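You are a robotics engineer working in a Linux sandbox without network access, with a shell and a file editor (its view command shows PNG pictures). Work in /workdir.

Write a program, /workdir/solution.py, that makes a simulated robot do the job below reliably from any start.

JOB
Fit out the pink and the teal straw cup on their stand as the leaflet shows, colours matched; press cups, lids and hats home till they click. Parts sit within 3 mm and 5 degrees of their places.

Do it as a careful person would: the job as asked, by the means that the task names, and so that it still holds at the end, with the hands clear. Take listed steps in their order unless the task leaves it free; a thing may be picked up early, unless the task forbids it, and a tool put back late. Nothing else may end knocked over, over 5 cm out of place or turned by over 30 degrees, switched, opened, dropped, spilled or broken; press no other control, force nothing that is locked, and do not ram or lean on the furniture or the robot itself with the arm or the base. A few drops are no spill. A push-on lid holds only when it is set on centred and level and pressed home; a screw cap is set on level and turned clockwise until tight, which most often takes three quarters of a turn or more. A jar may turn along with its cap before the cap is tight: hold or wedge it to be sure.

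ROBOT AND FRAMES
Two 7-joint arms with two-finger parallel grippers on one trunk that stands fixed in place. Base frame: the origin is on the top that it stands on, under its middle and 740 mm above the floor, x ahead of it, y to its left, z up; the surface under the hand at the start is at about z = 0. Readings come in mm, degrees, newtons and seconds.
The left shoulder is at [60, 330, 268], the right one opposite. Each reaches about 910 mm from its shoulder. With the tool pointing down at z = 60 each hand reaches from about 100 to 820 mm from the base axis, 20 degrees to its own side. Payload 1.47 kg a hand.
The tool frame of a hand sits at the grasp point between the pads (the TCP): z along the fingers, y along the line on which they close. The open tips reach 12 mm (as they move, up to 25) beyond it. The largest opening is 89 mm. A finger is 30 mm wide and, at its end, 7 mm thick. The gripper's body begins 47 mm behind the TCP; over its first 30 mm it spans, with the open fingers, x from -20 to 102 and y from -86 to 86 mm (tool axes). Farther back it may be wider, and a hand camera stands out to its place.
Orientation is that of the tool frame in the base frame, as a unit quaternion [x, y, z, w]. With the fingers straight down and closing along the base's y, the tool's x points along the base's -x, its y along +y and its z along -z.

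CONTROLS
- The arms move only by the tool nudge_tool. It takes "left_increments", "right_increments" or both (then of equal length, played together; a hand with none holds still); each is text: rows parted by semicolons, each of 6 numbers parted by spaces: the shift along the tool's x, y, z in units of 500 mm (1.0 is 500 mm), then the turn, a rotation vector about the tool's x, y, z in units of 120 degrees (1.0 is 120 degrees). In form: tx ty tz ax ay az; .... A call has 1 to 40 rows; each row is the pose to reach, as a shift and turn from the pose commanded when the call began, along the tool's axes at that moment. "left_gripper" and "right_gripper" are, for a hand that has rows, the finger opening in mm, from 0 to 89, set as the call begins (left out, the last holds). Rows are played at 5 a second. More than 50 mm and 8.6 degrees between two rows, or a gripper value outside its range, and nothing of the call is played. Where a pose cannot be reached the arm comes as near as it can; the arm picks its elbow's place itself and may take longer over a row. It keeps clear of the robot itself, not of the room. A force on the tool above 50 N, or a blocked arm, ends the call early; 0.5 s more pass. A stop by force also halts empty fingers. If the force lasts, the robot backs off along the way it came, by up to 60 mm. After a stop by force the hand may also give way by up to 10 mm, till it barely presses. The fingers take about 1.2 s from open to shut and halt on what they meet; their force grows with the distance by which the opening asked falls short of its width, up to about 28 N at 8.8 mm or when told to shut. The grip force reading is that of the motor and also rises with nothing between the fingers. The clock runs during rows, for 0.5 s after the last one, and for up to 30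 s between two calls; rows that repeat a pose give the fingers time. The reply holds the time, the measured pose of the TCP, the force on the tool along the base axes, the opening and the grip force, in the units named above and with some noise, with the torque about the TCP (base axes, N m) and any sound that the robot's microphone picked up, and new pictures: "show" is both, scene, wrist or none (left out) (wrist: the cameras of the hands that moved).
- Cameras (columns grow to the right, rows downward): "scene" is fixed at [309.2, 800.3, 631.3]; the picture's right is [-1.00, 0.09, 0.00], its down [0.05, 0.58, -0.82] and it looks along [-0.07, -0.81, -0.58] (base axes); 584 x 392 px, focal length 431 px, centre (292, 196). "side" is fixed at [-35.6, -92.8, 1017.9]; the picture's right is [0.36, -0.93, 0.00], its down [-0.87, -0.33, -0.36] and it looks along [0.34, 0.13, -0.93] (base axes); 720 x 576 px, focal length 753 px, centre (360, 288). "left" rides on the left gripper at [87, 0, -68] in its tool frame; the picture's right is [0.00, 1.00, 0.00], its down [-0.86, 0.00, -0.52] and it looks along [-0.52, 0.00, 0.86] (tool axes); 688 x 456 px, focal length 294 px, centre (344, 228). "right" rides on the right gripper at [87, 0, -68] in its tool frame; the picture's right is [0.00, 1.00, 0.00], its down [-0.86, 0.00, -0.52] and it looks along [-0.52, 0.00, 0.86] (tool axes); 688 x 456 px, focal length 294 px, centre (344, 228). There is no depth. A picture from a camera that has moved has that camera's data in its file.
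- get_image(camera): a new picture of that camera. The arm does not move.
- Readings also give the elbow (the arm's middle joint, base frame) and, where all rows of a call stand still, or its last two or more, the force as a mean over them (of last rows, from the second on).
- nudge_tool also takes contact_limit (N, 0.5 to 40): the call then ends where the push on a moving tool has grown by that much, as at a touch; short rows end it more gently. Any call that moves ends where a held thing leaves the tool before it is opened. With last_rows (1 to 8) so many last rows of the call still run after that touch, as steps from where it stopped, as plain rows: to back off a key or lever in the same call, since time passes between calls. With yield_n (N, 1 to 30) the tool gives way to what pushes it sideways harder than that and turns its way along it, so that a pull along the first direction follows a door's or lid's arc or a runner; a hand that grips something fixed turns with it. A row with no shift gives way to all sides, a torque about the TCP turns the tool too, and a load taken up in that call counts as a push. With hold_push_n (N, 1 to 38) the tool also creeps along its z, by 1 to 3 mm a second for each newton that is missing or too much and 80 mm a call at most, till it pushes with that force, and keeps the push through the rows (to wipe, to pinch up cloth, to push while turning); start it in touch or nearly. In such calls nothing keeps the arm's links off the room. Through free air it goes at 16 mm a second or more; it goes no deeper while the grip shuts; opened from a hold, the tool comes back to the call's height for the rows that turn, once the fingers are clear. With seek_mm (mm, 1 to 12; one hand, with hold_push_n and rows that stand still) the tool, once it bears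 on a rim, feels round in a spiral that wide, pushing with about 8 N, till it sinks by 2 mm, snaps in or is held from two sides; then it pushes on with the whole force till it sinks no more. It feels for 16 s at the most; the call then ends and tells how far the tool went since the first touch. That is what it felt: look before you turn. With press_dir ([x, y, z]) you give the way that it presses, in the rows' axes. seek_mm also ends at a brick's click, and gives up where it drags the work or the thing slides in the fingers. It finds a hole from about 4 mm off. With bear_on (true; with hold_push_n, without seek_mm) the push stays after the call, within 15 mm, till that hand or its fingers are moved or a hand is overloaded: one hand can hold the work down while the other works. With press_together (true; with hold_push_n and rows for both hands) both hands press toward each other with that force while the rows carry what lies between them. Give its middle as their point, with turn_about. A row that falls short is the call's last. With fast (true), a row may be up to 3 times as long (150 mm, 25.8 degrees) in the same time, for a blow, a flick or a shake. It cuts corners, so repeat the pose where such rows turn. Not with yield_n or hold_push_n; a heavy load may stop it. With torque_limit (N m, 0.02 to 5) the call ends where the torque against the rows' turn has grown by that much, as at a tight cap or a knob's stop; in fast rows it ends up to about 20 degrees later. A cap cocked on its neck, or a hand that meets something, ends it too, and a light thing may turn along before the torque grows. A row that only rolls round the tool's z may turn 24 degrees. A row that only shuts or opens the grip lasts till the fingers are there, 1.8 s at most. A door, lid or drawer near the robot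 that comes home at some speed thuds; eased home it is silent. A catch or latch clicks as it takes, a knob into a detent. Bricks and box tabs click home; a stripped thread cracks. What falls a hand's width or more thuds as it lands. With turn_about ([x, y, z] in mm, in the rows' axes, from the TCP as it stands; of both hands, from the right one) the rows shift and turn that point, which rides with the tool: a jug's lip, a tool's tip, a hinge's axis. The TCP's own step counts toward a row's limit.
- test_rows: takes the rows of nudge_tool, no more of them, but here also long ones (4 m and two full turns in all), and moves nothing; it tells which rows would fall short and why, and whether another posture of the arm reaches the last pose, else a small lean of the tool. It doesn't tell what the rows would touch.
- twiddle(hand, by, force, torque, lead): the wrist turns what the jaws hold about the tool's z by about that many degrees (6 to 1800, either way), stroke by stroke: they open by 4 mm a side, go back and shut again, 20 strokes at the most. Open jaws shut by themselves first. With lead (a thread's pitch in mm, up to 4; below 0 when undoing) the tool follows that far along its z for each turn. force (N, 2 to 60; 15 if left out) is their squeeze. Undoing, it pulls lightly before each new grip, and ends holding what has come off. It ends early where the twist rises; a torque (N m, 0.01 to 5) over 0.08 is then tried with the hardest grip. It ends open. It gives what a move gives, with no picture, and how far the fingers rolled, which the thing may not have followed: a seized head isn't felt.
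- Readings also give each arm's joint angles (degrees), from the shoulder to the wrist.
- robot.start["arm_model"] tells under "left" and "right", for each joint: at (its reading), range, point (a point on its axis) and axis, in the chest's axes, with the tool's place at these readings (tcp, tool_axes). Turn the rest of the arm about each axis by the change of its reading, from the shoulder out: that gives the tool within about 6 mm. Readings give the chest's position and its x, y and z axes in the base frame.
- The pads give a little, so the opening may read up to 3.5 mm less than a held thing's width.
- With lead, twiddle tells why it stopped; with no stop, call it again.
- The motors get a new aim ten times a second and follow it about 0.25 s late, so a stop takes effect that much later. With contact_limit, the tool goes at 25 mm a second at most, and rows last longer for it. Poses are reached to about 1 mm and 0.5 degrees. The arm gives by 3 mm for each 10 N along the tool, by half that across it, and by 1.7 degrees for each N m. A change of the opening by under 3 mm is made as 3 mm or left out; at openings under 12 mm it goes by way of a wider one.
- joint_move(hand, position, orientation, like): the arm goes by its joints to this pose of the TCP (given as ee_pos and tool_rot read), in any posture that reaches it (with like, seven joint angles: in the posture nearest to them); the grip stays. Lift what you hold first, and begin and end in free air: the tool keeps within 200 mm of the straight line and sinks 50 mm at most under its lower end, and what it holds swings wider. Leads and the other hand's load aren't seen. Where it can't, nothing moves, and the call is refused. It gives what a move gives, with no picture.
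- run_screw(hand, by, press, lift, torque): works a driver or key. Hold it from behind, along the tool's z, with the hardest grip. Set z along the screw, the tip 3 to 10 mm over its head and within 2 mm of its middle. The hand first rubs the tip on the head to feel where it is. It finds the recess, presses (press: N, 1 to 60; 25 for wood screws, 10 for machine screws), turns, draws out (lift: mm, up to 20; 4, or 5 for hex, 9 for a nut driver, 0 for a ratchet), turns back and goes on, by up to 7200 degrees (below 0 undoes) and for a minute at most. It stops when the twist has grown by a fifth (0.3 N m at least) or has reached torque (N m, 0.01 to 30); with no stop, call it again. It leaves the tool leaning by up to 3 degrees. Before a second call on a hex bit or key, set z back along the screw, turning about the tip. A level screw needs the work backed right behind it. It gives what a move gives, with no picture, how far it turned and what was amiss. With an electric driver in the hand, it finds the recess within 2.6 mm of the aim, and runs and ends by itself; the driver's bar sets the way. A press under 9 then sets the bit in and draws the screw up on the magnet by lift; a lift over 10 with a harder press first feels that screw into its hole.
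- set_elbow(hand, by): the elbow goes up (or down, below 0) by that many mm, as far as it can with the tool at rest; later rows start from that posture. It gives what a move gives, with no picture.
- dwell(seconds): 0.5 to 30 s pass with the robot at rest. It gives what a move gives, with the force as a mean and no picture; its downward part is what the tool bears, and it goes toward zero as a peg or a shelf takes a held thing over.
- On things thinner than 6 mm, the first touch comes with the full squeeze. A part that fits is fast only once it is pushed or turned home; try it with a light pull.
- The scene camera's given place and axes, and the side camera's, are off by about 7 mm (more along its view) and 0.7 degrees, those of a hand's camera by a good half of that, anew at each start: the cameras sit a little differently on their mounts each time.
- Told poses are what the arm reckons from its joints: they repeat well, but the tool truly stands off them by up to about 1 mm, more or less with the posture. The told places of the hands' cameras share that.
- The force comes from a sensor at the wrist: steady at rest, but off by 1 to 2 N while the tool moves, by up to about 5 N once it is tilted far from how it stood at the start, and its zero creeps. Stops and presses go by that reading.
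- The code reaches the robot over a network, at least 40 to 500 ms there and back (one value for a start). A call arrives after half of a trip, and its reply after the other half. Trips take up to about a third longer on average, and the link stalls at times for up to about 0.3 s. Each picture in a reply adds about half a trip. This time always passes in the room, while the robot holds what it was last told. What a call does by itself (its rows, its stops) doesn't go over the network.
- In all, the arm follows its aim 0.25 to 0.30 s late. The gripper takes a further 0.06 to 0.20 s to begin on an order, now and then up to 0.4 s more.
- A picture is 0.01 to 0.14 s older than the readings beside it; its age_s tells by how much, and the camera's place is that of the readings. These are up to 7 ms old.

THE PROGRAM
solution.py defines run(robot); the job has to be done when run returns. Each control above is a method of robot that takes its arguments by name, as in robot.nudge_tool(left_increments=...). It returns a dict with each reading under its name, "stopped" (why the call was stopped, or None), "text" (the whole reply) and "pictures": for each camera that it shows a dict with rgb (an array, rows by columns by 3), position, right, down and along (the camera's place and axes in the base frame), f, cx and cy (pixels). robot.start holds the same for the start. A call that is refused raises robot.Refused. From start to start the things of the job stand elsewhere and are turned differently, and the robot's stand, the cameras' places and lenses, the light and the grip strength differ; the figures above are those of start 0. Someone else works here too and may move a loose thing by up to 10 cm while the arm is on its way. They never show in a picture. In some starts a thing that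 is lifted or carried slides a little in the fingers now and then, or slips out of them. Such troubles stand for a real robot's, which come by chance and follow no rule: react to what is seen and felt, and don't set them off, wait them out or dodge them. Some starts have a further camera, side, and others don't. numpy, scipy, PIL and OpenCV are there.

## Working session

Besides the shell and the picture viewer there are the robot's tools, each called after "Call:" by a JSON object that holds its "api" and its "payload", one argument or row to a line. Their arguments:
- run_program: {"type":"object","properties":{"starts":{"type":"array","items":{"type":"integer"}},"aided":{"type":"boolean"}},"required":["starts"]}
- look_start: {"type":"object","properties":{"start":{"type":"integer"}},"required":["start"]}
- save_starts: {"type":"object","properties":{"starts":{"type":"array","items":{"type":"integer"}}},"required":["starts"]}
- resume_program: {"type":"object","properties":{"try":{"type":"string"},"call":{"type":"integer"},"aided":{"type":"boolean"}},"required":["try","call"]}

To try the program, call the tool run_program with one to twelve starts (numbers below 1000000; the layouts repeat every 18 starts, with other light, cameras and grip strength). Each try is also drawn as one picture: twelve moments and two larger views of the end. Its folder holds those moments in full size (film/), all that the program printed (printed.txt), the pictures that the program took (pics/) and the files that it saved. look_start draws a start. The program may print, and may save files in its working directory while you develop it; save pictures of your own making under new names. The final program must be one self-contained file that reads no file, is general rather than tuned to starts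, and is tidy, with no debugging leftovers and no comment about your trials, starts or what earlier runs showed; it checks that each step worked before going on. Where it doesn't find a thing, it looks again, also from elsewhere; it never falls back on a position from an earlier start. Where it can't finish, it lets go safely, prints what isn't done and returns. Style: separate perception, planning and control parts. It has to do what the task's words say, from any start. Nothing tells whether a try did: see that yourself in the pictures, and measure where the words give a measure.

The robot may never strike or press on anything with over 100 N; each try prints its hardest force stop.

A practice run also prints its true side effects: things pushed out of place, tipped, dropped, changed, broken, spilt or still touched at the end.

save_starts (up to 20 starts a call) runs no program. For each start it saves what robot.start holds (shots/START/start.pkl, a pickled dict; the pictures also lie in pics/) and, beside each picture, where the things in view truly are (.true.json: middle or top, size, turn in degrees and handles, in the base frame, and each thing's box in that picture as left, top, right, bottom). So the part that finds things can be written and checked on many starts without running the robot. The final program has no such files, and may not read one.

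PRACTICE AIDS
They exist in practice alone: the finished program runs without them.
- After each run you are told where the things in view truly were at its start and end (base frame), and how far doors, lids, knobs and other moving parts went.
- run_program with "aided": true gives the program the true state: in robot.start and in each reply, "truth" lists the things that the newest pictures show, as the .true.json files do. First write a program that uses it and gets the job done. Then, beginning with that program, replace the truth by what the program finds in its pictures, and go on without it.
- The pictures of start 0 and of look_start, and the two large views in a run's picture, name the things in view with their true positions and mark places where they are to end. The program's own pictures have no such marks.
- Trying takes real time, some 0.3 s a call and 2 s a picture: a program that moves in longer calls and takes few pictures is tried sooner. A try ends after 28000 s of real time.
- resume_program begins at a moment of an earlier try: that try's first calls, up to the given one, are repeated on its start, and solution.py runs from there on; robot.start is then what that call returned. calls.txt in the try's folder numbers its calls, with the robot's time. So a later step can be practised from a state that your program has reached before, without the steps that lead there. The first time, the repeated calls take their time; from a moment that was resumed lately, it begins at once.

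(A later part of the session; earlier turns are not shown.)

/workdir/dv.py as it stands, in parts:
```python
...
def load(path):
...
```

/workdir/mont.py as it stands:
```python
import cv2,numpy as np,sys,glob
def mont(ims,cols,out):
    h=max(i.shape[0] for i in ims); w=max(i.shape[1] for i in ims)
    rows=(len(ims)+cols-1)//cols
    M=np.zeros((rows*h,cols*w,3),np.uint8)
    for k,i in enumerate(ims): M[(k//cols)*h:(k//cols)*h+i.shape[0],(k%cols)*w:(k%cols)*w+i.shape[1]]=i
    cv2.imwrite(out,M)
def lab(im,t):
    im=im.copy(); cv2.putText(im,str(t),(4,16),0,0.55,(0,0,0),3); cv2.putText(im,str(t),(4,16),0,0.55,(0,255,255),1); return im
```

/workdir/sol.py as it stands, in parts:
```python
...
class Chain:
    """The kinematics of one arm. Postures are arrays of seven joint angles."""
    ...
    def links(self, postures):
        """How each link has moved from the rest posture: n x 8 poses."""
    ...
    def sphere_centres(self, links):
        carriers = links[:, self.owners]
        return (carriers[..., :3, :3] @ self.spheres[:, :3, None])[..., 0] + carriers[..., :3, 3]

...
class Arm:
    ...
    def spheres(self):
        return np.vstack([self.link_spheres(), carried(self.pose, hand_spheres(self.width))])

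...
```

View /workdir/runs/034_start363/film.png

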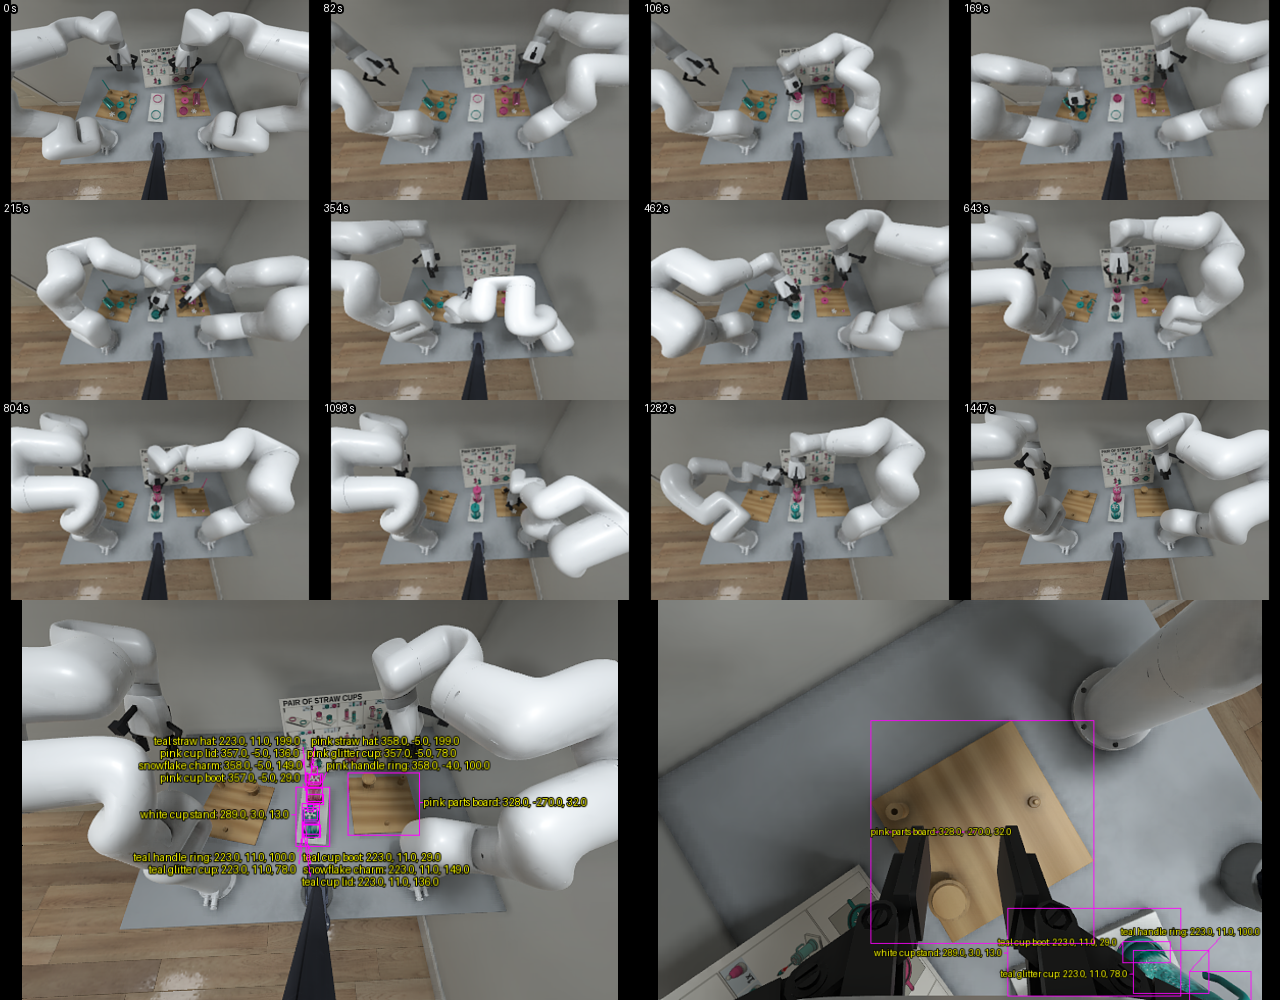

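```bash
cd /workdir; d=runs/034_start375; grep -E "wall" $d/dev.txt; awk -F'[# ]' '$2>=180 && $2<=262' $d/dev.txt | cut -c1-200; grep -E "^#(20[5-9]|210|22[2-5]) " $d/replies.txt | cut -c1-420; grep -c "blocked" runs/03[34]*/replies.txt runs/028*/replies.txt | grep -v ":0"
```

```text
#25 wall -500.0 -485.0
#181 === GRASP <cupt [364.8, 457.6, 34.8] t90.0 h-108>  cost 5.1 w53.6 open72 lean 45/45 grip [40.2, -0.0, 51.3] cpu 197
#185 still <cupt [364.8, 457.6, 34.8] t90.0 h-108> <cupt [364.5, 455.5, 33.8] t90.0 h-48> [0.78/154]
#185 still <ringt [418.9, 328.3, 40.2] t0.0 h89> <ringt [419.5, 326.7, 40.2] t0.0 h88> [0.65/36]
#185 still <lidt [328.9, 349.2, 17.0] t0.0 h-5> <lidt [329.0, 347.3, 16.8] t0.0 h-5> [0.78/118]
#185 still <strawt [426.2, 468.8, 90.5] t0.2 h-2> <strawt [426.0, 466.7, 90.5] t0.1 h-2> [0.83/78]
#185 still <charm [244.5, 380.1, 21.0] t0.0 h29> <charm [244.4, 379.0, 21.0] t0.0 h29> [0.80/127]
#185 still <hatt [218.2, 431.7, 15.5] t104.9 h-165> <hatt [217.5, 429.9, 15.5] t104.9 h-164> [0.49/7]
#189 still <cupt [364.5, 455.5, 34.8] t90.0 h-18> <cupt [364.3, 455.2, 33.9] t90.2 h71> [0.73/183]
#189 still <cupt [364.3, 455.2, 34.8] t90.0 h-18> <cupt [364.4, 455.3, 33.7] t90.2 h79> [0.75/333]
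#200 held [-2.35, 0.86, 0.16, 0.84, 1.9, -0.0] [0.74/85] true [268.0, 56.0, 207.0] t0 y-16.0
#203 REFUSED joint_move right [232.0, -63.0, 197.0] [6.0, -60.0, 30.0, 174.0, 82.0, 67.0, 138.0] from [-15.8, -14.8, 29.7, 119.3, -9.8, 99.8, 146.9] it found no way there; nothing
#205 REFUSED joint_move right [232.0, -63.0, 197.0] [6.0, -60.0, 30.0, 174.0, 82.0, 67.0, 138.0] from [-4.6, -37.2, 29.8, 146.4, 35.8, 83.3, 142.6] it found no way there; nothing
#207 REFUSED joint_move right [232.0, -63.0, 197.0] [6.0, -60.0, 30.0, 174.0, 82.0, 67.0, 138.0] from [1.5, -48.2, 29.6, 160.1, 58.6, 74.4, 140.7] it found no way there; nothing
#210 TROUBLE Mishap('the right arm was stopped: stopped in row 1 (right hand): the arm was blocked (forearm on something outside); the commanded pose is now the measured one')
#216 held [-2.38, 0.89, 0.19, 0.88, 1.96, -0.03] [0.73/85] true [268.0, 56.0, 207.0] t0 y-16.0
#218 REFUSED joint_move right [232.0, -63.0, 197.0] [6.0, -60.0, 30.0, 174.0, 82.0, 67.0, 138.0] from [-13.4, -20.9, 30.8, 124.6, -11.4, 95.8, 134.6] it found no way there; nothing
#220 REFUSED joint_move right [232.0, -63.0, 197.0] [6.0, -60.0, 30.0, 174.0, 82.0, 67.0, 138.0] from [-3.4, -40.6, 30.3, 149.3, 35.3, 81.3, 136.5] it found no way there; nothing
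#222 REFUSED joint_move right [232.0, -63.0, 197.0] [6.0, -60.0, 30.0, 174.0, 82.0, 67.0, 138.0] from [2.4, -50.2, 29.5, 161.8, 58.3, 73.3, 137.7] it found no way there; nothing
#225 TROUBLE Mishap('the right arm was stopped: stopped in row 1 (right hand): the arm was blocked (forearm on something outside); the commanded pose is now the measured one')
#230 held [-2.37, 0.86, 0.18, 0.85, 1.92, -0.02] [0.74/83] true [268.0, 56.0, 207.0] t0 y-16.0
#235 === GRASP <cupt [340.0, 185.0, 57.4] t0.0 h0>  cost 2.6 w53.6 open72 lean 0/0 grip [0.0, -0.0, 89.0] cpu 205
#240 still <stand [335.6, 59.4, 12.2] t0.0 h-177> <stand [336.0, 59.1, 12.2] t0.0 h-177> [0.72/479]
#240 still <cupt [340.0, 185.0, 57.4] t0.0 h0> <cupt [341.5, 185.0, 57.5] t0.1 h0> [0.47/283]
#240 still <ringt [418.9, 328.3, 40.2] t0.0 h89> <ringt [419.4, 327.4, 40.4] t0.2 h89> [0.77/249]
#240 still <lidt [329.0, 347.3, 17.0] t0.0 h-5> <lidt [329.3, 349.1, 16.9] t0.0 h-5> [0.65/133]
#244 still <cupt [341.5, 185.0, 57.5] t0.0 h0> <cupt [341.4, 184.7, 57.5] t0.0 h0> [0.52/312]
#244 still <cupt [341.4, 184.7, 57.5] t0.0 h0> <cupt [341.5, 184.8, 57.5] t0.1 h0> [0.50/593]
#254 held [-0.06, -0.1, 0.05, 0.14, 0.09, 0.07] [0.53/299] true [269.0, 56.0, 207.0] t0 y-35.0
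#254 still <stand [336.0, 59.1, 12.5] t0.0 h-177> <stand [336.3, 59.1, 12.5] t0.0 h-177> [0.73/292]
#261 held [0.17, 0.02, 0.41, 0.13, 0.13, 0.18] [0.61/421] true [270.0, 56.0, 117.0] t0 y-35.0
#261 lineup <cupt [269.2, 55.6, 118.3] t0.2 h-27> true [270.0, 56.0, 117.0] t0 y-35.0 [0.60/420] [0.60/844] [0.50/251] <boott [268.0, 56.8, 28.6] t0.1 h-12> true [269.0, 56.0, 29.0] t0 y-65.0
#206 joint_move {'hand': 'right'} 420.4 [226.8, -74.0, 203.1] [0.6, 0.2, 0.4] [-0.06, 0.06, 0.06] 88.8 0.1 [1.5, -48.2, 29.6, 160.1, 58.6, 74.4, 140.7]  []
#208 test_rows {'right_increments': '4 rows to [-9.4, 0.2, 10.7, -7.7, -18.4, 6.0]'}  ['every row is in reach']
#209 nudge_tool {'right_increments': '4 rows to [-9.4, 0.2, 10.7, -7.7, -18.4, 6.0]'} 422.0 [232.2, -63.8, 196.5] [0.5, 0.1, 0.6] [-0.08, 0.04, 0.06] 88.8 0.0  ["right joints allow a turn about the tool's z of: [20.0, -320.0]"]
#210 nudge_tool {'right_increments': '3 rows to [26.0, -46.4, 46.7, -0.0, 0.0, 0.0]'} 423.9 [236.2, -65.7, 196.7] [0.7, 0.3, 0.3] [-0.07, 0.08, 0.08] 88.8 0.1 STOP stopped in row 1 (right hand): the arm was blocked (forearm on something outside); the commanded pose is now the measured one ["right joints allow a turn about the tool's z of: [30.0, -280.0]", 'the right forearm leant on something, up to 64 N', 'hardest p
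#223 test_rows {'right_increments': '4 rows to [-14.7, 5.3, 8.4, -8.7, -18.1, 9.6]'}  ['every row is in reach']
#224 nudge_tool {'right_increments': '4 rows to [-14.7, 5.3, 8.4, -8.7, -18.1, 9.6]'} 439.9 [232.7, -63.3, 196.5] [0.7, 0.6, 0.5] [-0.11, 0.07, 0.08] 88.8 0.1  ["right joints allow a turn about the tool's z of: [30.0, -320.0]", 'hardest press of base, trunk or arm so far: 50 N', 'stops so far: 1']
#225 nudge_tool {'right_increments': '3 rows to [26.0, -46.4, 46.7, 0.0, 0.0, 0.0]'} 441.8 [238.3, -66.3, 198.3] [0.6, 0.2, 0.4] [-0.07, 0.06, 0.08] 88.8 0.1 STOP stopped in row 1 (right hand): the arm was blocked (forearm on something outside); the commanded pose is now the measured one ["right joints allow a turn about the tool's z of: [30.0, -290.0]", 'the right forearm leant on something, up to 113 N', 'hardest p
runs/034_start375/replies.txt:2
```

```bash
cd /workdir; cat src/30_world.py; sed -n 1,180p src/50_planning.py; grep -n "def find_right_wall" -A40 src/45_search.py
```

```text
@dataclass(eq=False)
class Thing:
    """A rigid thing in the room. While it is held, grip is its pose in the tool frame."""
    name: str
    shape: Shape
    pose: np.ndarray
    colour: int = None
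    grip: np.ndarray = None

    def distance(self, points):
        return self.shape.distance(apply(inverse(self.pose), points))

    @property
    def middle(self):
        return apply(self.pose, [self.shape.middle])[0]

    @property
    def underside(self):
        return apply(self.pose, self.shape.edges.point)[:, 2].min()


FAR = 50.0


@dataclass
class World:
    """The things on the table, and the free room round them. Hands travel above
    safe_height, which clears whatever may stand there unseen."""
    things: list = field(default_factory=list)
    safe_height: float = 190.0
    right_wall: float = -485.0
    front_wall: float = 690.0
    shelf: tuple = (455.0, 650.0)

    def named(self, name):
        return [thing for thing in self.things if thing.name == name]

    def gaps(self, centres, radii=0.0, skip=()):
        """From spheres to the nearest thing or wall, up to FAR."""
        flat = centres.reshape(-1, 3)
        x, y, z = flat.T
        distances = np.minimum.reduce([
            z, y - self.right_wall, self.front_wall - x,
            np.maximum(self.shelf[0] - x, self.shelf[1] - z),
            np.broadcast_to(FAR + radii, centres.shape[:-1]).ravel()])
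        for thing in self.things:
            if thing in skip or thing.grip is not None:
                continue
            corners = apply(thing.pose, thing.shape.corners)
            outside = np.maximum(corners.min(0) - flat, flat - corners.max(0))
            near = np.flatnonzero((outside < np.maximum(distances, 0)[:, None]).all(1))
            if len(near):
                distances[near] = np.minimum(distances[near], thing.distance(flat[near]))
        return distances.reshape(centres.shape[:-1]) - radii


# =====================================================================================
# Planning
# =====================================================================================

SWIVELS = (0, 30, 60, -30)
DETOURS = np.array([(0, 0, 50), (0, 0, 110), (0, 0, 180), (-70, 0, 10), (-70, 0, 60), (80, 0, 60)])
RISKY = 20.0   # The cost of what will most likely fail.
JOINT_WEIGHTS = np.array([1.0, 1.0, 0.8, 0.8, 0.5, 0.5, 0.3])


class NoWay(Exception):
    """No safe motion was found for what was asked."""


@dataclass
class Way:
    """A posture up in free air, the tool pose straight under it, and the posture at the end."""
    posture: np.ndarray
    tool: np.ndarray
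    last_posture: np.ndarray


def cheapest(costs, most):
    """The indices of the least of the finite costs, in their order."""
    return np.argsort(costs)[:min(most, np.isfinite(costs).sum())]


def laden_spheres(opening, load=None):
    """Spheres round a hand and what it holds, in the tool frame."""
    spheres = hand_spheres(opening)
    spheres[-len(PALM_SPHERES):, 3] += 4
    if load is None:
        return spheres
    points = apply(load.grip, load.shape.surface(6.0))
    return np.vstack([spheres, np.c_[points, np.zeros(len(points))]])


def lowest(tools, spheres):
    return (apply(tools, spheres[:, :3])[..., 2] - spheres[:, 3]).min(-1)


def camera_tool(eye, target, roll):
    """The tool pose that puts the hand's camera at the eye, looking at the target."""
    along = unit(np.subtract(target, eye))
    right = np.cross(along, Z) if along[2] > -0.9 else -Y + along * along[1]
    right = unit(right)
    camera = pose_of(np.array([right, np.cross(along, right), along]).T, eye)
    return camera @ turn(Z, roll) @ inverse(CAMERA_MOUNT)


class Planner:
    """Finds postures and routes that keep one arm, its hand and its load clear.
    It reckons with the given opening of the fingers, else with the present one."""

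    def __init__(self, world, arm, other, opening=None):
        self.world, self.arm, self.other, self.opening = world, arm, other, opening
        self.random = np.random.default_rng(0)

    def hand_gaps(self, tools, spheres, skip=()):
        """The least distance from spheres in the tool frame to the things, for each tool pose."""
        return self.world.gaps(apply(tools, spheres[:, :3]), spheres[:, 3], skip).min(-1)

    def arm_gaps(self, postures):
        """The least distance from the arm to the things, the room and the rest of the robot."""
        chain = self.arm.chain
        links = chain.links(postures)
        centres, radii = chain.sphere_centres(links), chain.spheres[:, 3]
        free = chain.owners >= 1
        gaps = self.world.gaps(centres[:, free], radii[free]).min(1)
        hand = coarse_hand(self.opening or self.arm.opening)
        centres = np.hstack([centres, apply(links[:, 7] @ chain.rest_tool, hand[:, :3])])
        radii, owners = np.r_[radii, hand[:, 3]], np.r_[chain.owners, np.full(len(hand), 7)]

        def least(moving, others, other_radii):
            apart = centres[:, moving, None] - others[..., None, :, :]
            apart = np.sqrt(np.einsum('...i,...i', apart, apart))
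            return (apart - radii[moving, None] - other_radii).min((1, 2))

        fixed = np.vstack([MAST_SPHERES, self.other.room()])
        trunk, forearm = owners <= 3, owners == 4
        return np.min([gaps, least(owners >= 3, fixed[:, :3], fixed[:, 3]) - 10,
                       least(owners >= 6, centres[:, trunk], radii[trunk]),
                       least(owners >= 7, centres[:, forearm], radii[forearm])], axis=0)

    def posture_options(self, tools):
        """Postures for each tool pose, and their costs, infinite for those that will not do."""
        options, valid = self.arm.chain.solutions(tools, SWIVELS)
        costs = np.full(valid.shape, np.inf)
        if valid.any():
            found = options[valid]
            gaps = self.arm_gaps(found)
            room = np.degrees(self.arm.chain.joint_room(found))
            wrist_not_bent_down = np.exp(-(np.degrees(found[:, 5]).clip(0) / 16) ** 2)
            cost = (6 * np.exp(-gaps / 15) + 6 * np.exp(-room / 8) + 3 * wrist_not_bent_down
                    + 0.3 * np.abs(found - self.arm.posture) @ JOINT_WEIGHTS
                    + 0.4 * np.abs(found[:, 4]))
            costs[valid] = np.where(gaps > 12, cost, np.inf)
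        return options, costs

    def postures(self, tools):
        """The best posture for each tool pose, and its cost, infinite where there is none."""
        options, costs = self.posture_options(tools)
        rows, best = np.arange(len(tools)), costs.argmin(1)
        return options[rows, best], costs[rows, best] + RISKY * self.crowding(tools)

    def from_foot(self, points):
        """The level offsets of points from the foot of the arm."""
        return (points - self.arm.chain.points[0]) * [1, 1, 0]

    def crowding(self, tools, opening=None):
        """How likely the robot is to refuse its hand this near to the foot of the arm."""
        hand = hand_spheres(opening or self.opening or self.arm.opening)
        foot = FOOT_SPHERES[:, :3] + self.arm.chain.points[0] * [1, 1, 0]
        apart = np.linalg.norm(apply(tools, hand[:, :3])[:, :, None] - foot, axis=-1)
        return ramp((apart - hand[:, 3:] - FOOT_SPHERES[:, 3]).min((1, 2)), 9, -6)

    def glide(self, posture, *tools):
        """The posture after straight tool moves through these poses, or None if unsafe."""
        chain, passed = self.arm.chain, [posture]
        for goal in tools:
            for tool in line_between(chain.tool(passed[-1])[0], goal, 25.0):
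                reached, miss = chain.solve(passed[-1][None], tool[None], 6)
                if miss[0] > 0.5 or np.abs(reached[0] - passed[-1]).max() > np.radians(22):
                    return None
                passed.append(reached[0])
        passed = np.array(passed)
        if chain.joint_room(passed).min() < np.radians(3) or self.arm_gaps(passed).min() < 6:
            return None
        return passed[-1]

    def above(self, tool, spheres):
        """The pose over this one at which the hand may travel."""
        rise = max(0.0, self.world.safe_height + 25 - lowest(tool, spheres))
        return moved(tool, Z * rise)

    def way_down(self, posture, tools, spheres):
        """The way from the travelling height through these tool poses, or None. It ends in the
        given posture if that can be reached so, else it starts in the best one that will do."""
        top = self.above(tools[0], spheres)
        gaps = self.hand_gaps(np.linspace(tools[0], top, 9), spheres)
        if gaps.min() < min(gaps[0] - 1, 8):
            return None
        high = self.glide(posture, *tools[-2::-1], top)
        if high is not None:
            return Way(high, tools[0], posture)
        (options,), (costs,) = self.posture_options(top[None])
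        distinct = np.unique(costs.round(2), return_index=True)[1]
        for high in options[distinct[cheapest(costs[distinct], 6)]]:
            posture = self.glide(high, *tools)
            if posture is not None:
                return Way(high, tools[0], posture)
        return None

    def viewpoints(self, tools, costs):
        """Yields ways to the best of these tool poses, first those that are easy to get to."""
        spheres = laden_spheres(self.arm.opening, self.arm.load)
        costs = np.where(self.hand_gaps(tools, spheres) > 20, costs, np.inf)
        order, hard = cheapest(costs, 360), []
        for first in range(0, len(order), 60):
            batch = order[first:first + 60]
            postures, efforts = self.postures(tools[batch])
            folded_up = ramp(np.degrees(postures[:, 3]), 160, 175)
            totals = (efforts + costs[batch] + RISKY * folded_up
                      + 0.4 * np.abs(postures - self.arm.posture) @ JOINT_WEIGHTS)
            for best in cheapest(totals, 6):
                way = self.way_down(postures[best], [tools[batch[best]]], spheres)
                if way is not None and self.route(way.posture, spreads=(0,)):
                    yield way
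                elif way is not None:
                    hard.append(way)
        yield from hard

    def overhead(self, eye, target):
        rolls = np.arange(-60, 61, 15)
        nearby = [(0, 0, 0), (-25, 0, 0), (25, 0, 0), (0, -30, 0), (0, 30, 0), (0, 0, 40)]
        tools = np.vstack([camera_tool(np.add(eye, off), target, 180 + rolls) for off in nearby])
        return self.viewpoints(tools, np.add.outer(np.linalg.norm(nearby, axis=1) / 15,
                                                  np.abs(rolls) / 50).ravel())

283:def find_right_wall(views):
284-    """The y of the line along which the table meets the wall, or None if it does not show."""
285-    ys, steps = np.arange(-760.0, -460.0, 2), []
286-    points = np.stack(np.broadcast_arrays(np.arange(120.0, 480.0, 4)[:, None], ys, 0.0), -1)
287-    for view in views:
288-        image = np.where(robot_mask(view), np.nan, np.log(view.rgb.mean(2) + 10))
289-        light = view.sample(image, points)
290-        steps.append(light[:, 4:] - light[:, :-4])
291-    steps = np.ma.masked_invalid(np.vstack(steps))
292-    strengths = np.abs(np.ma.median(steps, 0).filled(0)) * (steps.count(0) > 60)
293-    return ys[strengths.argmax() + 2] if strengths.max() > 0.15 else None
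294-
295-
296-def calibrate_on_fingers(view):
297-    """Finds where a hand's camera sits from how it sees that hand's open fingers."""
298-    own = copy(view)
299-    own.screens = view.screens[:0]
300-    tips = Thing('fingers', OPEN_FINGER_TIPS, view.tool)
301-    contour = contour_of(tips, own, [tips])
302-    offsets = np.array(list(product(np.arange(-12, 12.1, 1.2), np.arange(-12, 12.1, 1.2),
303-                                    range(-15, 22, 3))))
304-    points = apply(view.tool, contour.points) - (offsets @ view.camera[:3, :3].T)[:, None]
305-    pixels = view.project(points)[0].astype(np.float32)
306-    light = np.minimum(cv2.GaussianBlur(view.rgb.max(2), (0, 0), 1.5), 100)
307-    outside, inside = (cv2.remap(light, pixels + side * contour.across.astype(np.float32), None,
308-                                 cv2.INTER_LINEAR, borderMode=cv2.BORDER_REPLICATE)
309-                       for side in (-3, 3))
310-    view.lens.error = view.lens.error @ shift(*offsets[(outside - inside).mean(1).argmax()])
311-    held_fast = replace(belief(tips, 0.05, 0.1, 0.05, 0.05), views=[own])
312-    fit([held_fast], [], (), (5, 4, 3, 2, 2), [view.lens])
313-    return held_fast
314-
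315-
316-def calibrate(things, views, finger_beliefs):
317-    """Fits the things and the lenses together. Stand and boards lie flat on the table."""
318-    beliefs = [belief(thing, 3, 1.5, 1 if thing.name == 'straw' else 4, 5) for thing in things]
319-    for each, thing in zip(beliefs, things):
320-        each.views = views_of(thing.middle, views, 8)
321-        if thing.name in ('stand', 'board'):
322-            each.pose = shift(*thing.pose[:2, 3]) @ turn(Z, heading(thing.pose))
323-            each.firmness = belief(thing, 5, 0.4, 0.05, 3).firmness
```

```bash
cd /workdir; grep -l -E "leant|hardest press" runs/*/replies.txt; for f in $(grep -l -E "leant|hardest press" runs/*/replies.txt); do echo $f; grep -o -E "^#[0-9]+ [a-z_]+|the [a-z]+ [a-z ]+ leant[^']*" $f | grep -B1 leant | grep -v '^--' | paste - - | head -5; done; grep -E "^#(20[0-9]|21[0-2]|22[4-7]) " runs/034_start375/replies.txt | cut -c1-330; cat src/25_robot.py
```

```text
runs/030_start213/replies.txt
runs/034_start375/replies.txt
runs/030_start213/replies.txt
#362 nudge_tool	the right forearm leant on something, up to 68 N
runs/034_start375/replies.txt
#210 nudge_tool	the right forearm leant on something, up to 64 N
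#225 nudge_tool	the right forearm leant on something, up to 113 N
#200 get_image {'camera': 'left'}  
#201 nudge_tool {'left_increments': '4 rows to [63.8, -0.0, 63.6, 0.0, -0.0, 0.0]'} 414.6 [276.1, 51.5, 123.8] [0.3, 0.1, -1.3] [-0.01, 0.01, 0.04] 52.7 24.6  ["left joints allow a turn about the tool's z of: [260.0, -160.0]"]
#202 nudge_tool {'right_increments': '2 rows to [0.0, 0.0, 0.0, 0.0, 0.0, 0.0]', 'right_gripper': 89.0} 416.1 [357.8, -302.4, 296.8] [0.9, 0.3, 0.5] [-0.01, 0.09, -0.03] 88.8 0.0  ["right joints allow a turn about the tool's z of: [30.0, -330.0]"]
#204 joint_move {'hand': 'right'} 419.0 [249.7, -122.9, 220.2] [0.8, 0.1, 0.2] [-0.02, 0.1, 0.03] 88.8 0.1 [-4.6, -37.2, 29.8, 146.4, 35.8, 83.3, 142.6]  []
#206 joint_move {'hand': 'right'} 420.4 [226.8, -74.0, 203.1] [0.6, 0.2, 0.4] [-0.06, 0.06, 0.06] 88.8 0.1 [1.5, -48.2, 29.6, 160.1, 58.6, 74.4, 140.7]  []
#208 test_rows {'right_increments': '4 rows to [-9.4, 0.2, 10.7, -7.7, -18.4, 6.0]'}  ['every row is in reach']
#209 nudge_tool {'right_increments': '4 rows to [-9.4, 0.2, 10.7, -7.7, -18.4, 6.0]'} 422.0 [232.2, -63.8, 196.5] [0.5, 0.1, 0.6] [-0.08, 0.04, 0.06] 88.8 0.0  ["right joints allow a turn about the tool's z of: [20.0, -320.0]"]
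#210 nudge_tool {'right_increments': '3 rows to [26.0, -46.4, 46.7, -0.0, 0.0, 0.0]'} 423.9 [236.2, -65.7, 196.7] [0.7, 0.3, 0.3] [-0.07, 0.08, 0.08] 88.8 0.1 STOP stopped in row 1 (right hand): the arm was blocked (forearm on something outside); the commanded pose is now the measured one ["right joints allow a turn about the to
#211 dwell {'seconds': 0.5} 425.0 [236.0, -65.6, 196.6] [0.7, 0.3, 0.4] [-0.07, 0.08, 0.09] 88.8 0.0  ['hardest press of base, trunk or arm so far: 50 N', 'stops so far: 1']
#212 joint_move {'hand': 'right'} 427.8 [349.4, -296.3, 296.9] [0.8, 0.4, 0.5] [-0.03, 0.09, -0.03] 88.8 0.0 [-13.4, -20.9, 30.7, 124.5, -11.4, 95.8, 134.5]  ['hardest press of base, trunk or arm so far: 50 N', 'stops so far: 1']
#224 nudge_tool {'right_increments': '4 rows to [-14.7, 5.3, 8.4, -8.7, -18.1, 9.6]'} 439.9 [232.7, -63.3, 196.5] [0.7, 0.6, 0.5] [-0.11, 0.07, 0.08] 88.8 0.1  ["right joints allow a turn about the tool's z of: [30.0, -320.0]", 'hardest press of base, trunk or arm so far: 50 N', 'stops so far: 1']
#225 nudge_tool {'right_increments': '3 rows to [26.0, -46.4, 46.7, 0.0, 0.0, 0.0]'} 441.8 [238.3, -66.3, 198.3] [0.6, 0.2, 0.4] [-0.07, 0.06, 0.08] 88.8 0.1 STOP stopped in row 1 (right hand): the arm was blocked (forearm on something outside); the commanded pose is now the measured one ["right joints allow a turn about the too
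#226 dwell {'seconds': 0.5} 442.9 [238.1, -66.3, 198.1] [0.7, 0.4, 0.4] [-0.08, 0.06, 0.08] 88.8 0.0  ['hardest press of base, trunk or arm so far: 69 N', 'stops so far: 2']
#227 joint_move {'hand': 'right'} 445.7 [349.6, -296.1, 296.7] [1.0, 0.4, 0.5] [-0.02, 0.1, -0.04] 88.8 0.0 [-13.9, -21.3, 31.1, 124.8, -11.2, 95.4, 134.3]  ['hardest press of base, trunk or arm so far: 69 N', 'stops so far: 2']

# The robot. Its hand is described in the tool frame, as spheres (x, y, z, radius).

FULL_OPENING = 89.0
PAD_HALF_WIDTH, PAD_LENGTH = 14.5, 36.0
CAMERA_MOUNT = pose_of(np.array([Y, unit([-0.8558, 0, -0.5173]), unit([-0.5173, 0, 0.8558])]).T,
                       (87, 0, -68))
PALM_SPHERES = np.array([
    (4, -30, -70, 24), (4, 0, -70, 24), (4, 30, -70, 24), (0, -22, -105, 33), (0, 22, -105, 33),
    (0, -12, -140, 38), (0, 12, -140, 38), (0, 0, -175, 46), (-44, 0, -102, 27),
    (52, 0, -113, 10), (68, 0, -102, 10), (90, 0, -82, 23)])
FOOT_SPHERES = np.array([(0, 0, 60, 84), (0, 0, 150, 72), (0, 0, 216, 63)])   # Under a shoulder.
MAST_SPHERES = np.array([(55, 0, 70, 42), (0, 0, 45, 55), (-60, 0, 70, 45)]
                        + [(10 - 0.25 * z, 0, z, 28) for z in range(120, 700, 40)]
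                        + [(-100, 0, 780, 75)])

OPEN_FINGER_TIPS = Shape(*(block(x_range, sorted(side * np.array(y_range)), z_range, BLACK)
                           for side in (1, -1) for x_range, y_range, z_range in
                           [((-13.9, 15.5), (44.4, 46.5), (-22, 9.5)),
                            ((-14.2, 15.8), (46.5, 51.6), (-7, 8.9))]), spacing=1.0)


def tip_depth(opening):
    """How far the finger tips reach beyond the TCP; they swing forward as they shut."""
    return np.sqrt(55.0 ** 2 - (opening / 2 - 9.0) ** 2) - 30.0


def finger_spheres(opening):
    pad, tip = opening / 2, tip_depth(opening)
    plate = [(x, pad + 3.5, tip - back, 3.5)
             for x in (-12, -6, 0, 6, 12) for back in (3.5, 10, 17, 25, 34)]
    corners = [(x, pad + y, tip - 1, 1) for x in (-14, 14) for y in (1, 6)]
    links = [(0, pad + 8, tip - back, 7) for back in (17, 26, 35)]
    links += [(0, pad + 13, tip - 47, 14), (0, pad + 27, tip - 60, 13),
              (0, 43 + 0.39 * opening, -42 - 0.32 * opening, 13)]
    one = np.array(plate + corners + links)
    return np.vstack([one, one * [1, -1, 1, 1]])


def hand_spheres(opening):
    return np.vstack([finger_spheres(opening), PALM_SPHERES])


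def coarse_hand(opening):
    pad, tip = opening / 2, tip_depth(opening)
    one = np.array([(0, pad + 4, tip - 14, 21), (0, pad + 17, tip - 49, 27),
                    finger_spheres(opening)[-1] * [1, -1, 1, 1]])
    return np.vstack([one, one * [1, -1, 1, 1], PALM_SPHERES])


def carried(pose, spheres):
    return np.c_[apply(pose, spheres[:, :3]), spheres[:, 3]]


class Chain:
    """The kinematics of one arm. Postures are arrays of seven joint angles."""

    def __init__(self, model, chest, side):
        self.side = side
        self.rest = np.radians(model['at'])
        self.low, self.high = np.radians(model['range']).T
        self.points = np.array(model['point']) + chest
        self.axes = unit(model['axis'])
        self.rest_tool = pose_of(Rotation.from_matrix(np.transpose(model['tool_axes'])).as_matrix(),
                                 np.add(model['tcp'], chest))
        self.cross = np.cross(np.eye(3), self.axes[:, None])
        self.owners, self.spheres = self.link_spheres()

    def link_spheres(self):
        """Spheres round the links at the rest posture, and the link that carries each."""
        _, shoulder, upper, elbow, wrist, _, flange = self.points
        outward = 1 if self.side == 'left' else -1
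        across_shoulder, across_elbow, across_wrist = self.axes[1::2] * outward
        up, ahead = unit(upper - shoulder), -self.axes[4] * outward
        back = -self.rest_tool[:3, 2]
        spheres = [(0, shoulder - Z * drop, 52) for drop in (220, 160, 100, 50)]
        spheres += [(1, shoulder - across_shoulder * off, 50) for off in (0, 70)]
        spheres += [(2, shoulder + up * 70 - across_shoulder * 60, 48),
                    (2, shoulder + up * 130, 58), (3, shoulder + up * 190, 52),
                    (3, (shoulder + up * 200 + elbow) / 2, 52)]
        spheres += [(4, elbow + across_elbow * off, 53) for off in (0, 40, 78)]
        spheres += [(4, (elbow + wrist - ahead * 270) / 2 + across_elbow * 70, 45),
                    (4, wrist - ahead * 270 + across_elbow * 40, 45),
                    (4, wrist - ahead * 240, 46), (5, wrist - ahead * 175, 46),
                    (5, wrist - ahead * 115 + across_wrist * 45, 38),
                    (5, wrist - ahead * 55 + across_wrist * 72, 38),
                    (5, wrist + across_wrist * 70, 42), (6, wrist - across_wrist * 15, 46)]
        spheres += [(6, flange + back * off, 44) for off in (55, 100, 125)]
        return (np.array([link for link, _, _ in spheres]),
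                np.array([(*centre, radius) for _, centre, radius in spheres]))

    def links(self, postures):
        """How each link has moved from the rest posture: n x 8 poses."""
        change = (np.atleast_2d(postures) - self.rest)[..., None, None]
        spin = (np.eye(3) + np.sin(change) * self.cross
                + (1 - np.cos(change)) * (self.cross @ self.cross))
        joints = pose_of(spin, self.points - (spin @ self.points[..., None])[..., 0])
        links = [np.broadcast_to(np.eye(4), joints[:, 0].shape)]
        for joint in range(7):
            links.append(links[-1] @ joints[:, joint])
        return np.stack(links, 1)

    def tool(self, postures):
        return self.links(postures)[:, 7] @ self.rest_tool

    def sphere_centres(self, links):
        carriers = links[:, self.owners]
        return (carriers[..., :3, :3] @ self.spheres[:, :3, None])[..., 0] + carriers[..., :3, 3]

    def solve(self, postures, targets, rounds, hold_swivel=False):
        """Damped least squares from the postures; also how far each misses its target."""
        postures = np.array(postures, float)
        lever = np.r_[np.ones(3), np.full(3, 250.0)]
        for step in range(rounds + 1):
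            links = self.links(postures)
            tool = links[:, 7] @ self.rest_tool
            error = twist_between(tool, targets) * lever
            miss = np.linalg.norm(error, axis=1)
            if step == rounds or miss.max() < 0.02:
                return postures, miss
            axes = (links[:, :7, :3, :3] @ self.axes[..., None])[..., 0]
            points = (links[:, :7, :3, :3] @ self.points[..., None])[..., 0] + links[:, :7, :3, 3]
            speeds = np.cross(axes, tool[:, None, :3, 3] - points)
            rates = np.concatenate([speeds, axes], -1) * lever
            if hold_swivel:
                rates[:, 2] = 0
            damping = (4 + 0.15 * miss[:, None, None] ** 2) * np.eye(6)
            push = np.linalg.solve(np.swapaxes(rates, 1, 2) @ rates + damping, error[..., None])
            postures += (rates @ push)[..., 0]

    def solutions(self, targets, swivels):
        """Postures for each target (targets x seeds x 7), and which of them are valid."""
        wrists = [(0, 75), (80, 60), (-80, 60), (150, 50), (0, -45)]
        seeds = np.radians([(0, -10, swivel, 120, roll, pitch, 0)
                            for swivel, (roll, pitch) in product(swivels, wrists)])
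        postures = np.tile(seeds, (len(targets), 1))
        goals = np.repeat(targets, len(seeds), axis=0)
        offset = goals[:, :3, 3] - 250 * goals[:, :3, 2] - self.points[0]
        postures[:, 0] = (np.arctan2(offset[:, 1], offset[:, 0]) * self.axes[0, 2]
                          - postures[:, 2])
        tool = self.tool(postures)
        roll = np.arctan2(np.sum(goals[:, :3, 0] * tool[:, :3, 1], 1),
                          np.sum(goals[:, :3, 0] * tool[:, :3, 0], 1))
        postures[:, 6] = roll * np.sign(self.axes[6] @ self.rest_tool[:3, 2])
        postures, miss = self.solve(postures, goals, 22, hold_swivel=True)
        postures = np.radians(wrapped(np.degrees(postures)))
        valid = (miss < 0.3) & (self.joint_room(postures) > np.radians(4))
        return postures.reshape(len(targets), -1, 7), valid.reshape(len(targets), -1)

    def joint_room(self, postures):
        return np.minimum(postures - self.low, self.high - postures).min(-1)
```

```bash
cd /workdir; cat src/60_control.py; sed -n 205,280p src/50_planning.py
```

```text
# =====================================================================================
# Control
# =====================================================================================

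OUT_OF_REACH = 'out of reach'


class Mishap(Exception):
    """Something did not go as planned; the step is to be looked at and tried again."""


class Microphone:
    """clicked tells whether a click has been heard since it was last set back."""
    clicked = False

    def listen(self, reply):
        self.clicked |= any(line.startswith('heard') and ('snap' in line or 'click' in line)
                            for line in reply['text'].splitlines())
        return reply


class Arm:
    """One arm with its hand and its camera. aim is the commanded pose, pose the measured."""

    def __init__(self, robot, side, microphone):
        self.robot, self.side, self.microphone = robot, side, microphone
        self.chain = Chain(robot.start['arm_model'][side], robot.start['chest position'], side)
        self.lens, self.load = Lens(), None
        self.stroke = (0.0,)    # The shifts along z for which room is to be kept.
        self.read(robot.start)
        self.aim, self.opening = self.pose, self.width

    def read(self, reply):
        def value(name):
            return np.array(reply[f'{self.side}_{name}'], float)

        self.pose = pose_of(Rotation.from_quat(value('tool_rot')).as_matrix(), value('ee_pos'))
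        self.posture = np.radians(value('joint angles'))
        self.force, self.width = value('contact_force'), float(value('gripper_width'))
        if 'commanded pose is now the measured one' in reply['text']:
            self.aim = self.pose
        if self.load is not None:
            self.load.pose = self.pose @ self.load.grip
        return self.microphone.listen(reply)

    def link_spheres(self):
        centres = self.chain.sphere_centres(self.chain.links(self.posture))[0]
        return np.c_[centres, self.chain.spheres[:, 3]]

    def spheres(self):
        return np.vstack([self.link_spheres(), carried(self.pose, hand_spheres(self.width))])

    def room(self):
        """Spheres that the other arm has to keep clear of."""
        hand = coarse_hand(self.opening)
        if self.load is not None:
            hand = np.vstack([hand, (*apply(self.load.grip, [self.load.shape.middle])[0], 40)])
        links = self.link_spheres()
        moving = np.vstack([links[self.chain.owners >= 5], carried(self.pose, hand)])
        return np.vstack([links] + [carried(shift(z=rise), moving) for rise in self.stroke])

    def rows(self, poses):
        """Tool poses, written as a nudge takes them."""
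        steps = inverse(self.aim) @ np.array(poses)
        rows = np.c_[steps[:, :3, 3] / 500,
                     Rotation.from_matrix(steps[:, :3, :3]).as_rotvec(degrees=True) / 120]
        return {f'{self.side}_increments': ';'.join(
            ' '.join(f'{number:.6f}' for number in row) for row in rows)}

    def play(self, poses, opening=None, **options):
        """One nudge through the given tool poses; why it ended early, or None."""
        if opening is not None:
            options[f'{self.side}_gripper'] = self.opening = float(opening)
        reply = self.robot.nudge_tool(**self.rows(poses), **options)
        path, self.aim = [self.aim, *poses], poses[-1]
        self.read(reply)
        if 'as far along as the tool got' in reply['text']:
            self.aim = nearest_on(path, self.pose)
        if OUT_OF_REACH in reply['text']:
            self.aim = self.pose
            return reply['stopped'] or OUT_OF_REACH
        return reply['stopped']

    def move(self, goal, step, **options):
        """A straight move; why it ended early, or None. Empty fingers that come away from
        something which they touched go on."""
        for _ in range(12):
            poses = line_between(self.aim, goal, step)
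            stopped = self.play(poses[:40], **options)
            if stopped and 'left the tool' in stopped:
                if self.load is not None:
                    raise Mishap(f'the {self.load.name} slipped out of the fingers')
            elif stopped or len(poses) <= 40:
                return stopped
        raise Mishap(f'the {self.side} arm does not get on')

    def glide(self, goal, step=30.0):
        """A straight move through free air."""
        stopped = self.move(goal, step)
        if stopped:
            raise Mishap(f'the {self.side} arm was stopped: {stopped}')

    def feel(self, goal, limit, step=5.0):
        """A slow straight move that ends at a touch; whether it did."""
        return bool(self.move(goal, step, contact_limit=limit))

    def swing(self, posture, halvings=2):
        """A joint move to a posture; whether it got there. One that is refused, as happens near
        the robot's own body, is made in halves, and a short piece by rows along the same path."""
        tool = self.chain.tool(posture)[0]
        try:
            reply = self.robot.joint_move(
                hand=self.side, position=tool[:3, 3].tolist(),
                orientation=Rotation.from_matrix(tool[:3, :3]).as_quat().tolist(),
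                like=np.degrees(posture).tolist())
        except self.robot.Refused:
            if not halvings:
                return self.trace(posture)
            return (self.swing((self.posture + posture) / 2, halvings - 1)
                    and self.swing(posture, halvings - 1))
        self.aim = tool
        if self.read(reply)['stopped']:
            raise Mishap(f'the {self.side} arm was stopped: {reply["stopped"]}')
        return True

    def trace(self, posture):
        """Leads the tool along the path of a joint move; whether the arm could follow it."""
        stops = [self.aim, *self.chain.tool(np.linspace(self.posture, posture, 5)[1:])]
        poses = np.vstack([line_between(*ends, 20.0) for ends in zip(stops, stops[1:])])
        if len(poses) > 40 or not self.can_follow(poses):
            return False
        return not self.play(poses) and np.abs(self.posture - posture).max() < np.radians(30)

    def can_follow(self, poses):
        """Whether the robot reckons that it can lead the tool straight through these poses."""
        return 'short' not in self.robot.test_rows(**self.rows(poses))['text']

    def set_fingers(self, opening):
        self.play([self.aim] * 2, opening)

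    def wait(self, seconds=0.5):
        return self.read(self.robot.dwell(seconds=seconds))

    def view(self, picture, other):
        screens = np.vstack([carried(self.pose, finger_spheres(self.width)), other.spheres()])
        return View(picture, self.lens, self.pose, screens)

    def look(self, other):
        """Lets the arms come to rest and takes a picture with this hand's camera."""
        other.read(self.wait())
        reply = self.microphone.listen(self.robot.get_image(camera=self.side))
        return self.view(reply['pictures'][self.side], other)
    def gaps(self, postures):
        tools = self.arm.chain.tool(postures)
        spheres = laden_spheres(self.arm.opening, self.arm.load)
        return np.min([self.arm_gaps(postures), self.hand_gaps(tools, spheres),
                       lowest(tools, spheres) - self.world.safe_height], axis=0)

    def route(self, goal, spreads=(0, 10, 18, 28, 40)):
        """Postures to pass through, by joint moves, from the present one to the goal; none if
        there is no clear route. Detours are drawn at random, with these spreads in degrees."""
        chain, ends = self.arm.chain, np.array([self.arm.posture, goal])
        end_gaps = self.gaps(ends)
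        nodes, needs = list(ends), list(np.minimum(end_gaps - 2, 20))
        direct = np.linspace(*ends, 3)
        offered = np.vstack([chain.solve(direct, moved(chain.tool(direct), detour), 12)[0]
                             for detour in DETOURS])
        seeds, blocked, free = offered, set(), set()
        for spread in spreads:
            if spread:
                first, second = seeds[self.random.integers(len(seeds), size=(2, 90))]
                offered = (first + self.random.random((90, 1)) * (second - first)
                           + np.radians(spread) * self.random.normal(size=(90, 7)))
            usable = (chain.joint_room(offered) > np.radians(4)) & (self.gaps(offered) > 20)
            nodes += list(offered[usable][:25])
            needs += [18.0] * (len(nodes) - len(needs))
            path = self.search(np.array(nodes), needs, blocked, free)
            if path is not None:
                return [stop for a, b in zip(path, path[1:]) for stop in self.split(a, b)]
        return []

    def search(self, nodes, needs, blocked, free):
        """The shortest clear path from node 0 to node 1; edges are checked when wanted."""
        lengths = np.linalg.norm((nodes[:, None] - nodes) * JOINT_WEIGHTS, axis=-1) + 0.25
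        for _ in range(60):
            for a, b in blocked:
                lengths[a, b] = lengths[b, a] = np.inf
            before = csgraph.dijkstra(lengths, indices=1, return_predecessors=True)[1]
            if before[0] < 0:
                return None
            path = [0]
            while path[-1] != 1:
                path.append(before[path[-1]])
            for a, b in zip(path, path[1:]):
                if (a, b) not in free and not self.edge_clear(nodes[[a, b]], needs[a], needs[b]):
                    blocked.add((a, b))
                    break
                free.add((a, b))
            else:
                return nodes[path]
        return None

    def edge_clear(self, ends, need_first, need_last):
        count = int(np.abs(ends[1] - ends[0]) @ (600, 600, 450, 450, 280, 280, 130) / 16) + 3
        travel = np.linspace(0, 1, count)
        needs = np.min([need_first + 0.6 * np.arange(count), np.full(count, 18.0),
                        need_last + 0.6 * np.arange(count)[::-1]], axis=0)
        postures = ends[0] + travel[:, None] * (ends[1] - ends[0])
        coarse = slice(2, None, 5)
        return ((self.gaps(postures[coarse]) >= needs[coarse]).all()
                and (self.gaps(postures) >= needs).all())

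    def split(self, start, end):
        """Cuts a joint move into pieces over which the tool stays near a straight line."""
        places = self.arm.chain.tool(np.linspace(start, end, 9))[:, :3, 3]
        bulge = np.linalg.norm(places - np.linspace(places[0], places[-1], 9), axis=1).max()
        sink = min(places[0, 2], places[-1, 2]) - places[:, 2].min()
        if bulge < 120 and sink < 30:
            return [end]
        middle = (start + end) / 2
        return self.split(start, middle) + self.split(middle, end)
```

```bash
cd /workdir; grep -E "^#(35[5-9]|36[0-4]) " runs/030_start213/replies.txt | cut -c1-330; grep -E "wall|#(35[0-9]|36[0-5]) " runs/030_start213/dev.txt | cut -c1-200; cat > tw.py <<'E'
from dv import *
import pickle
st=pickle.load(open(sorted(glob.glob('shots/*/start.pkl'))[0],'rb'))
ch=Chain(st['arm_model']['right'],st['chest position'],'right')
for name,q in [('375 goal',[6,-60,30,174,82,67,138]),('375 prev',[1.5,-48.2,29.6,160.1,58.6,74.4,140.7]),('wall1',[51.1,-37.1,-1.1,127.1,-8.4,84.9,0]),('wall2',[40.1,-48.5,13.1,155,-6.3,78.5,0])]:
    c=ch.sphere_centres(ch.links(np.radians(q)))[0]
    print(name); 
    for o,p,r in zip(ch.owners,c,ch.spheres[:,3]):
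        if o in (3,4,5): print('  ',o,p.round(),r,'ymin',round(p[1]-r))
E
python3 tw.py
```

```text
#356 joint_move {'hand': 'right'} 791.6 [250.2, -122.2, 219.9] [0.3, -0.3, 0.6] [0.04, -0.01, 0.0] 88.8 0.0 [-4.7, -37.0, 30.0, 146.3, 35.9, 83.2, 142.8]  []
#358 joint_move {'hand': 'right'} 793.4 [226.7, -73.6, 203.3] [0.6, -0.3, 0.9] [-0.01, 0.01, 0.03] 88.8 0.1 [1.6, -48.3, 29.6, 160.1, 58.6, 74.2, 140.8]  []
#360 test_rows {'right_increments': '4 rows to [-9.0, 0.2, 10.5, -7.8, -18.4, 5.9]'}  ['every row is in reach']
#361 nudge_tool {'right_increments': '4 rows to [-9.0, 0.2, 10.5, -7.8, -18.4, 5.9]'} 795.8 [232.0, -63.4, 196.4] [0.4, -0.6, 1.1] [-0.05, -0.01, 0.03] 88.8 0.0  ["right joints allow a turn about the tool's z of: [10.0, -320.0]"]
#362 nudge_tool {'right_increments': '3 rows to [26.0, -46.4, 46.7, 0.0, 0.0, -0.0]'} 797.9 [236.5, -65.8, 197.3] [0.5, -0.5, 0.9] [-0.04, 0.0, 0.04] 88.8 0.0 STOP stopped in row 1 (right hand): the arm was blocked (forearm on something outside); the commanded pose is now the measured one ["right joints allow a turn about the to
#363 dwell {'seconds': 0.5} 799.2 [236.5, -65.8, 197.2] [0.6, -0.6, 0.9] [-0.03, 0.02, 0.06] 88.8 0.0  ['hardest press of base, trunk or arm so far: 56 N', 'stops so far: 1']
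#364 joint_move {'hand': 'right'} 802.2 [349.8, -296.2, 296.9] [0.2, -0.1, 0.4] [0.05, 0.01, 0.01] 88.8 0.0 [-13.4, -21.0, 30.6, 124.6, -11.3, 95.6, 134.7]  ['hardest press of base, trunk or arm so far: 56 N', 'stops so far: 1']
#352 held [-0.5, 0.18, 0.6, 0.69, 1.44, -0.01] [0.64/93] true [269.0, 55.0, 207.0] t0 y-17.0
#355 REFUSED joint_move right [232.0, -63.0, 197.0] [7.0, -60.0, 30.0, 174.0, 82.0, 66.0, 138.0] from [-16.4, -14.5, 30.1, 119.1, -9.7, 99.9, 146.9] it found no way there; nothing
#357 REFUSED joint_move right [232.0, -63.0, 197.0] [7.0, -60.0, 30.0, 174.0, 82.0, 66.0, 138.0] from [-4.7, -37.0, 30.0, 146.3, 35.9, 83.2, 142.8] it found no way there; nothing
#359 REFUSED joint_move right [232.0, -63.0, 197.0] [7.0, -60.0, 30.0, 174.0, 82.0, 66.0, 138.0] from [1.6, -48.3, 29.6, 160.1, 58.6, 74.2, 140.8] it found no way there; nothing
#362 TROUBLE Mishap('the right arm was stopped: stopped in row 1 (right hand): the arm was blocked (forearm on something outside); the commanded pose is now the measured one')
375 goal
   3 [-104. -347.  363.] 52.0 ymin -399
   3 [-142. -338.  411.] 52.0 ymin -390
   4 [-173. -328.  454.] 53.0 ymin -381
   4 [-159. -361.  471.] 53.0 ymin -414
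   4 [-146. -393.  488.] 53.0 ymin -446
   4 [-105. -361.  500.] 45.0 ymin -406
   4 [ -72. -310.  503.] 45.0 ymin -355
   4 [ -59. -272.  473.] 46.0 ymin -318
   5 [  -0. -262.  446.] 46.0 ymin -308
   5 [  43. -282.  388.] 38.0 ymin -320
   5 [  90. -291.  343.] 38.0 ymin -329
   5 [ 140. -282.  321.] 42.0 ymin -324
375 prev
   3 [ -82. -334.  395.] 52.0 ymin -386
   3 [-109. -321.  449.] 52.0 ymin -373
   4 [-129. -309.  497.] 53.0 ymin -362
   4 [-115. -343.  512.] 53.0 ymin -396
   4 [-101. -376.  526.] 53.0 ymin -429
   4 [ -61. -344.  541.] 45.0 ymin -389
   4 [ -28. -293.  547.] 45.0 ymin -338
   4 [ -16. -253.  521.] 46.0 ymin -299
   5 [  43. -240.  494.] 46.0 ymin -286
   5 [  94. -267.  446.] 38.0 ymin -305
   5 [ 146. -279.  408.] 38.0 ymin -317
   5 [ 195. -266.  387.] 42.0 ymin -308
wall1
   3 [ -12. -419.  420.] 52.0 ymin -471
   3 [ -20. -430.  480.] 52.0 ymin -482
   4 [ -24. -436.  533.] 53.0 ymin -489
   4 [   7. -461.  533.] 53.0 ymin -514
   4 [  36. -486.  533.] 53.0 ymin -539
   4 [  53. -453.  571.] 45.0 ymin -498
   4 [  54. -406.  610.] 45.0 ymin -451
   4 [  42. -357.  611.] 46.0 ymin -403
   5 [  84. -307.  611.] 46.0 ymin -353
   5 [ 156. -290.  617.] 38.0 ymin -328
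   5 [ 215. -261.  621.] 38.0 ymin -299
   5 [ 249. -217.  620.] 42.0 ymin -259
wall2
   3 [ -49. -422.  394.] 52.0 ymin -474
   3 [ -72. -433.  451.] 52.0 ymin -485
   4 [ -90. -440.  501.] 53.0 ymin -493
   4 [ -60. -466.  507.] 53.0 ymin -519
   4 [ -32. -491.  514.] 53.0 ymin -544
   4 [ -11. -448.  538.] 45.0 ymin -493
   4 [  -6. -391.  559.] 45.0 ymin -436
   4 [ -16. -345.  543.] 46.0 ymin -391
   5 [  27. -300.  524.] 46.0 ymin -346
   5 [ 101. -286.  519.] 38.0 ymin -324
   5 [ 161. -261.  509.] 38.0 ymin -299
   5 [ 196. -222.  492.] 42.0 ymin -264
```

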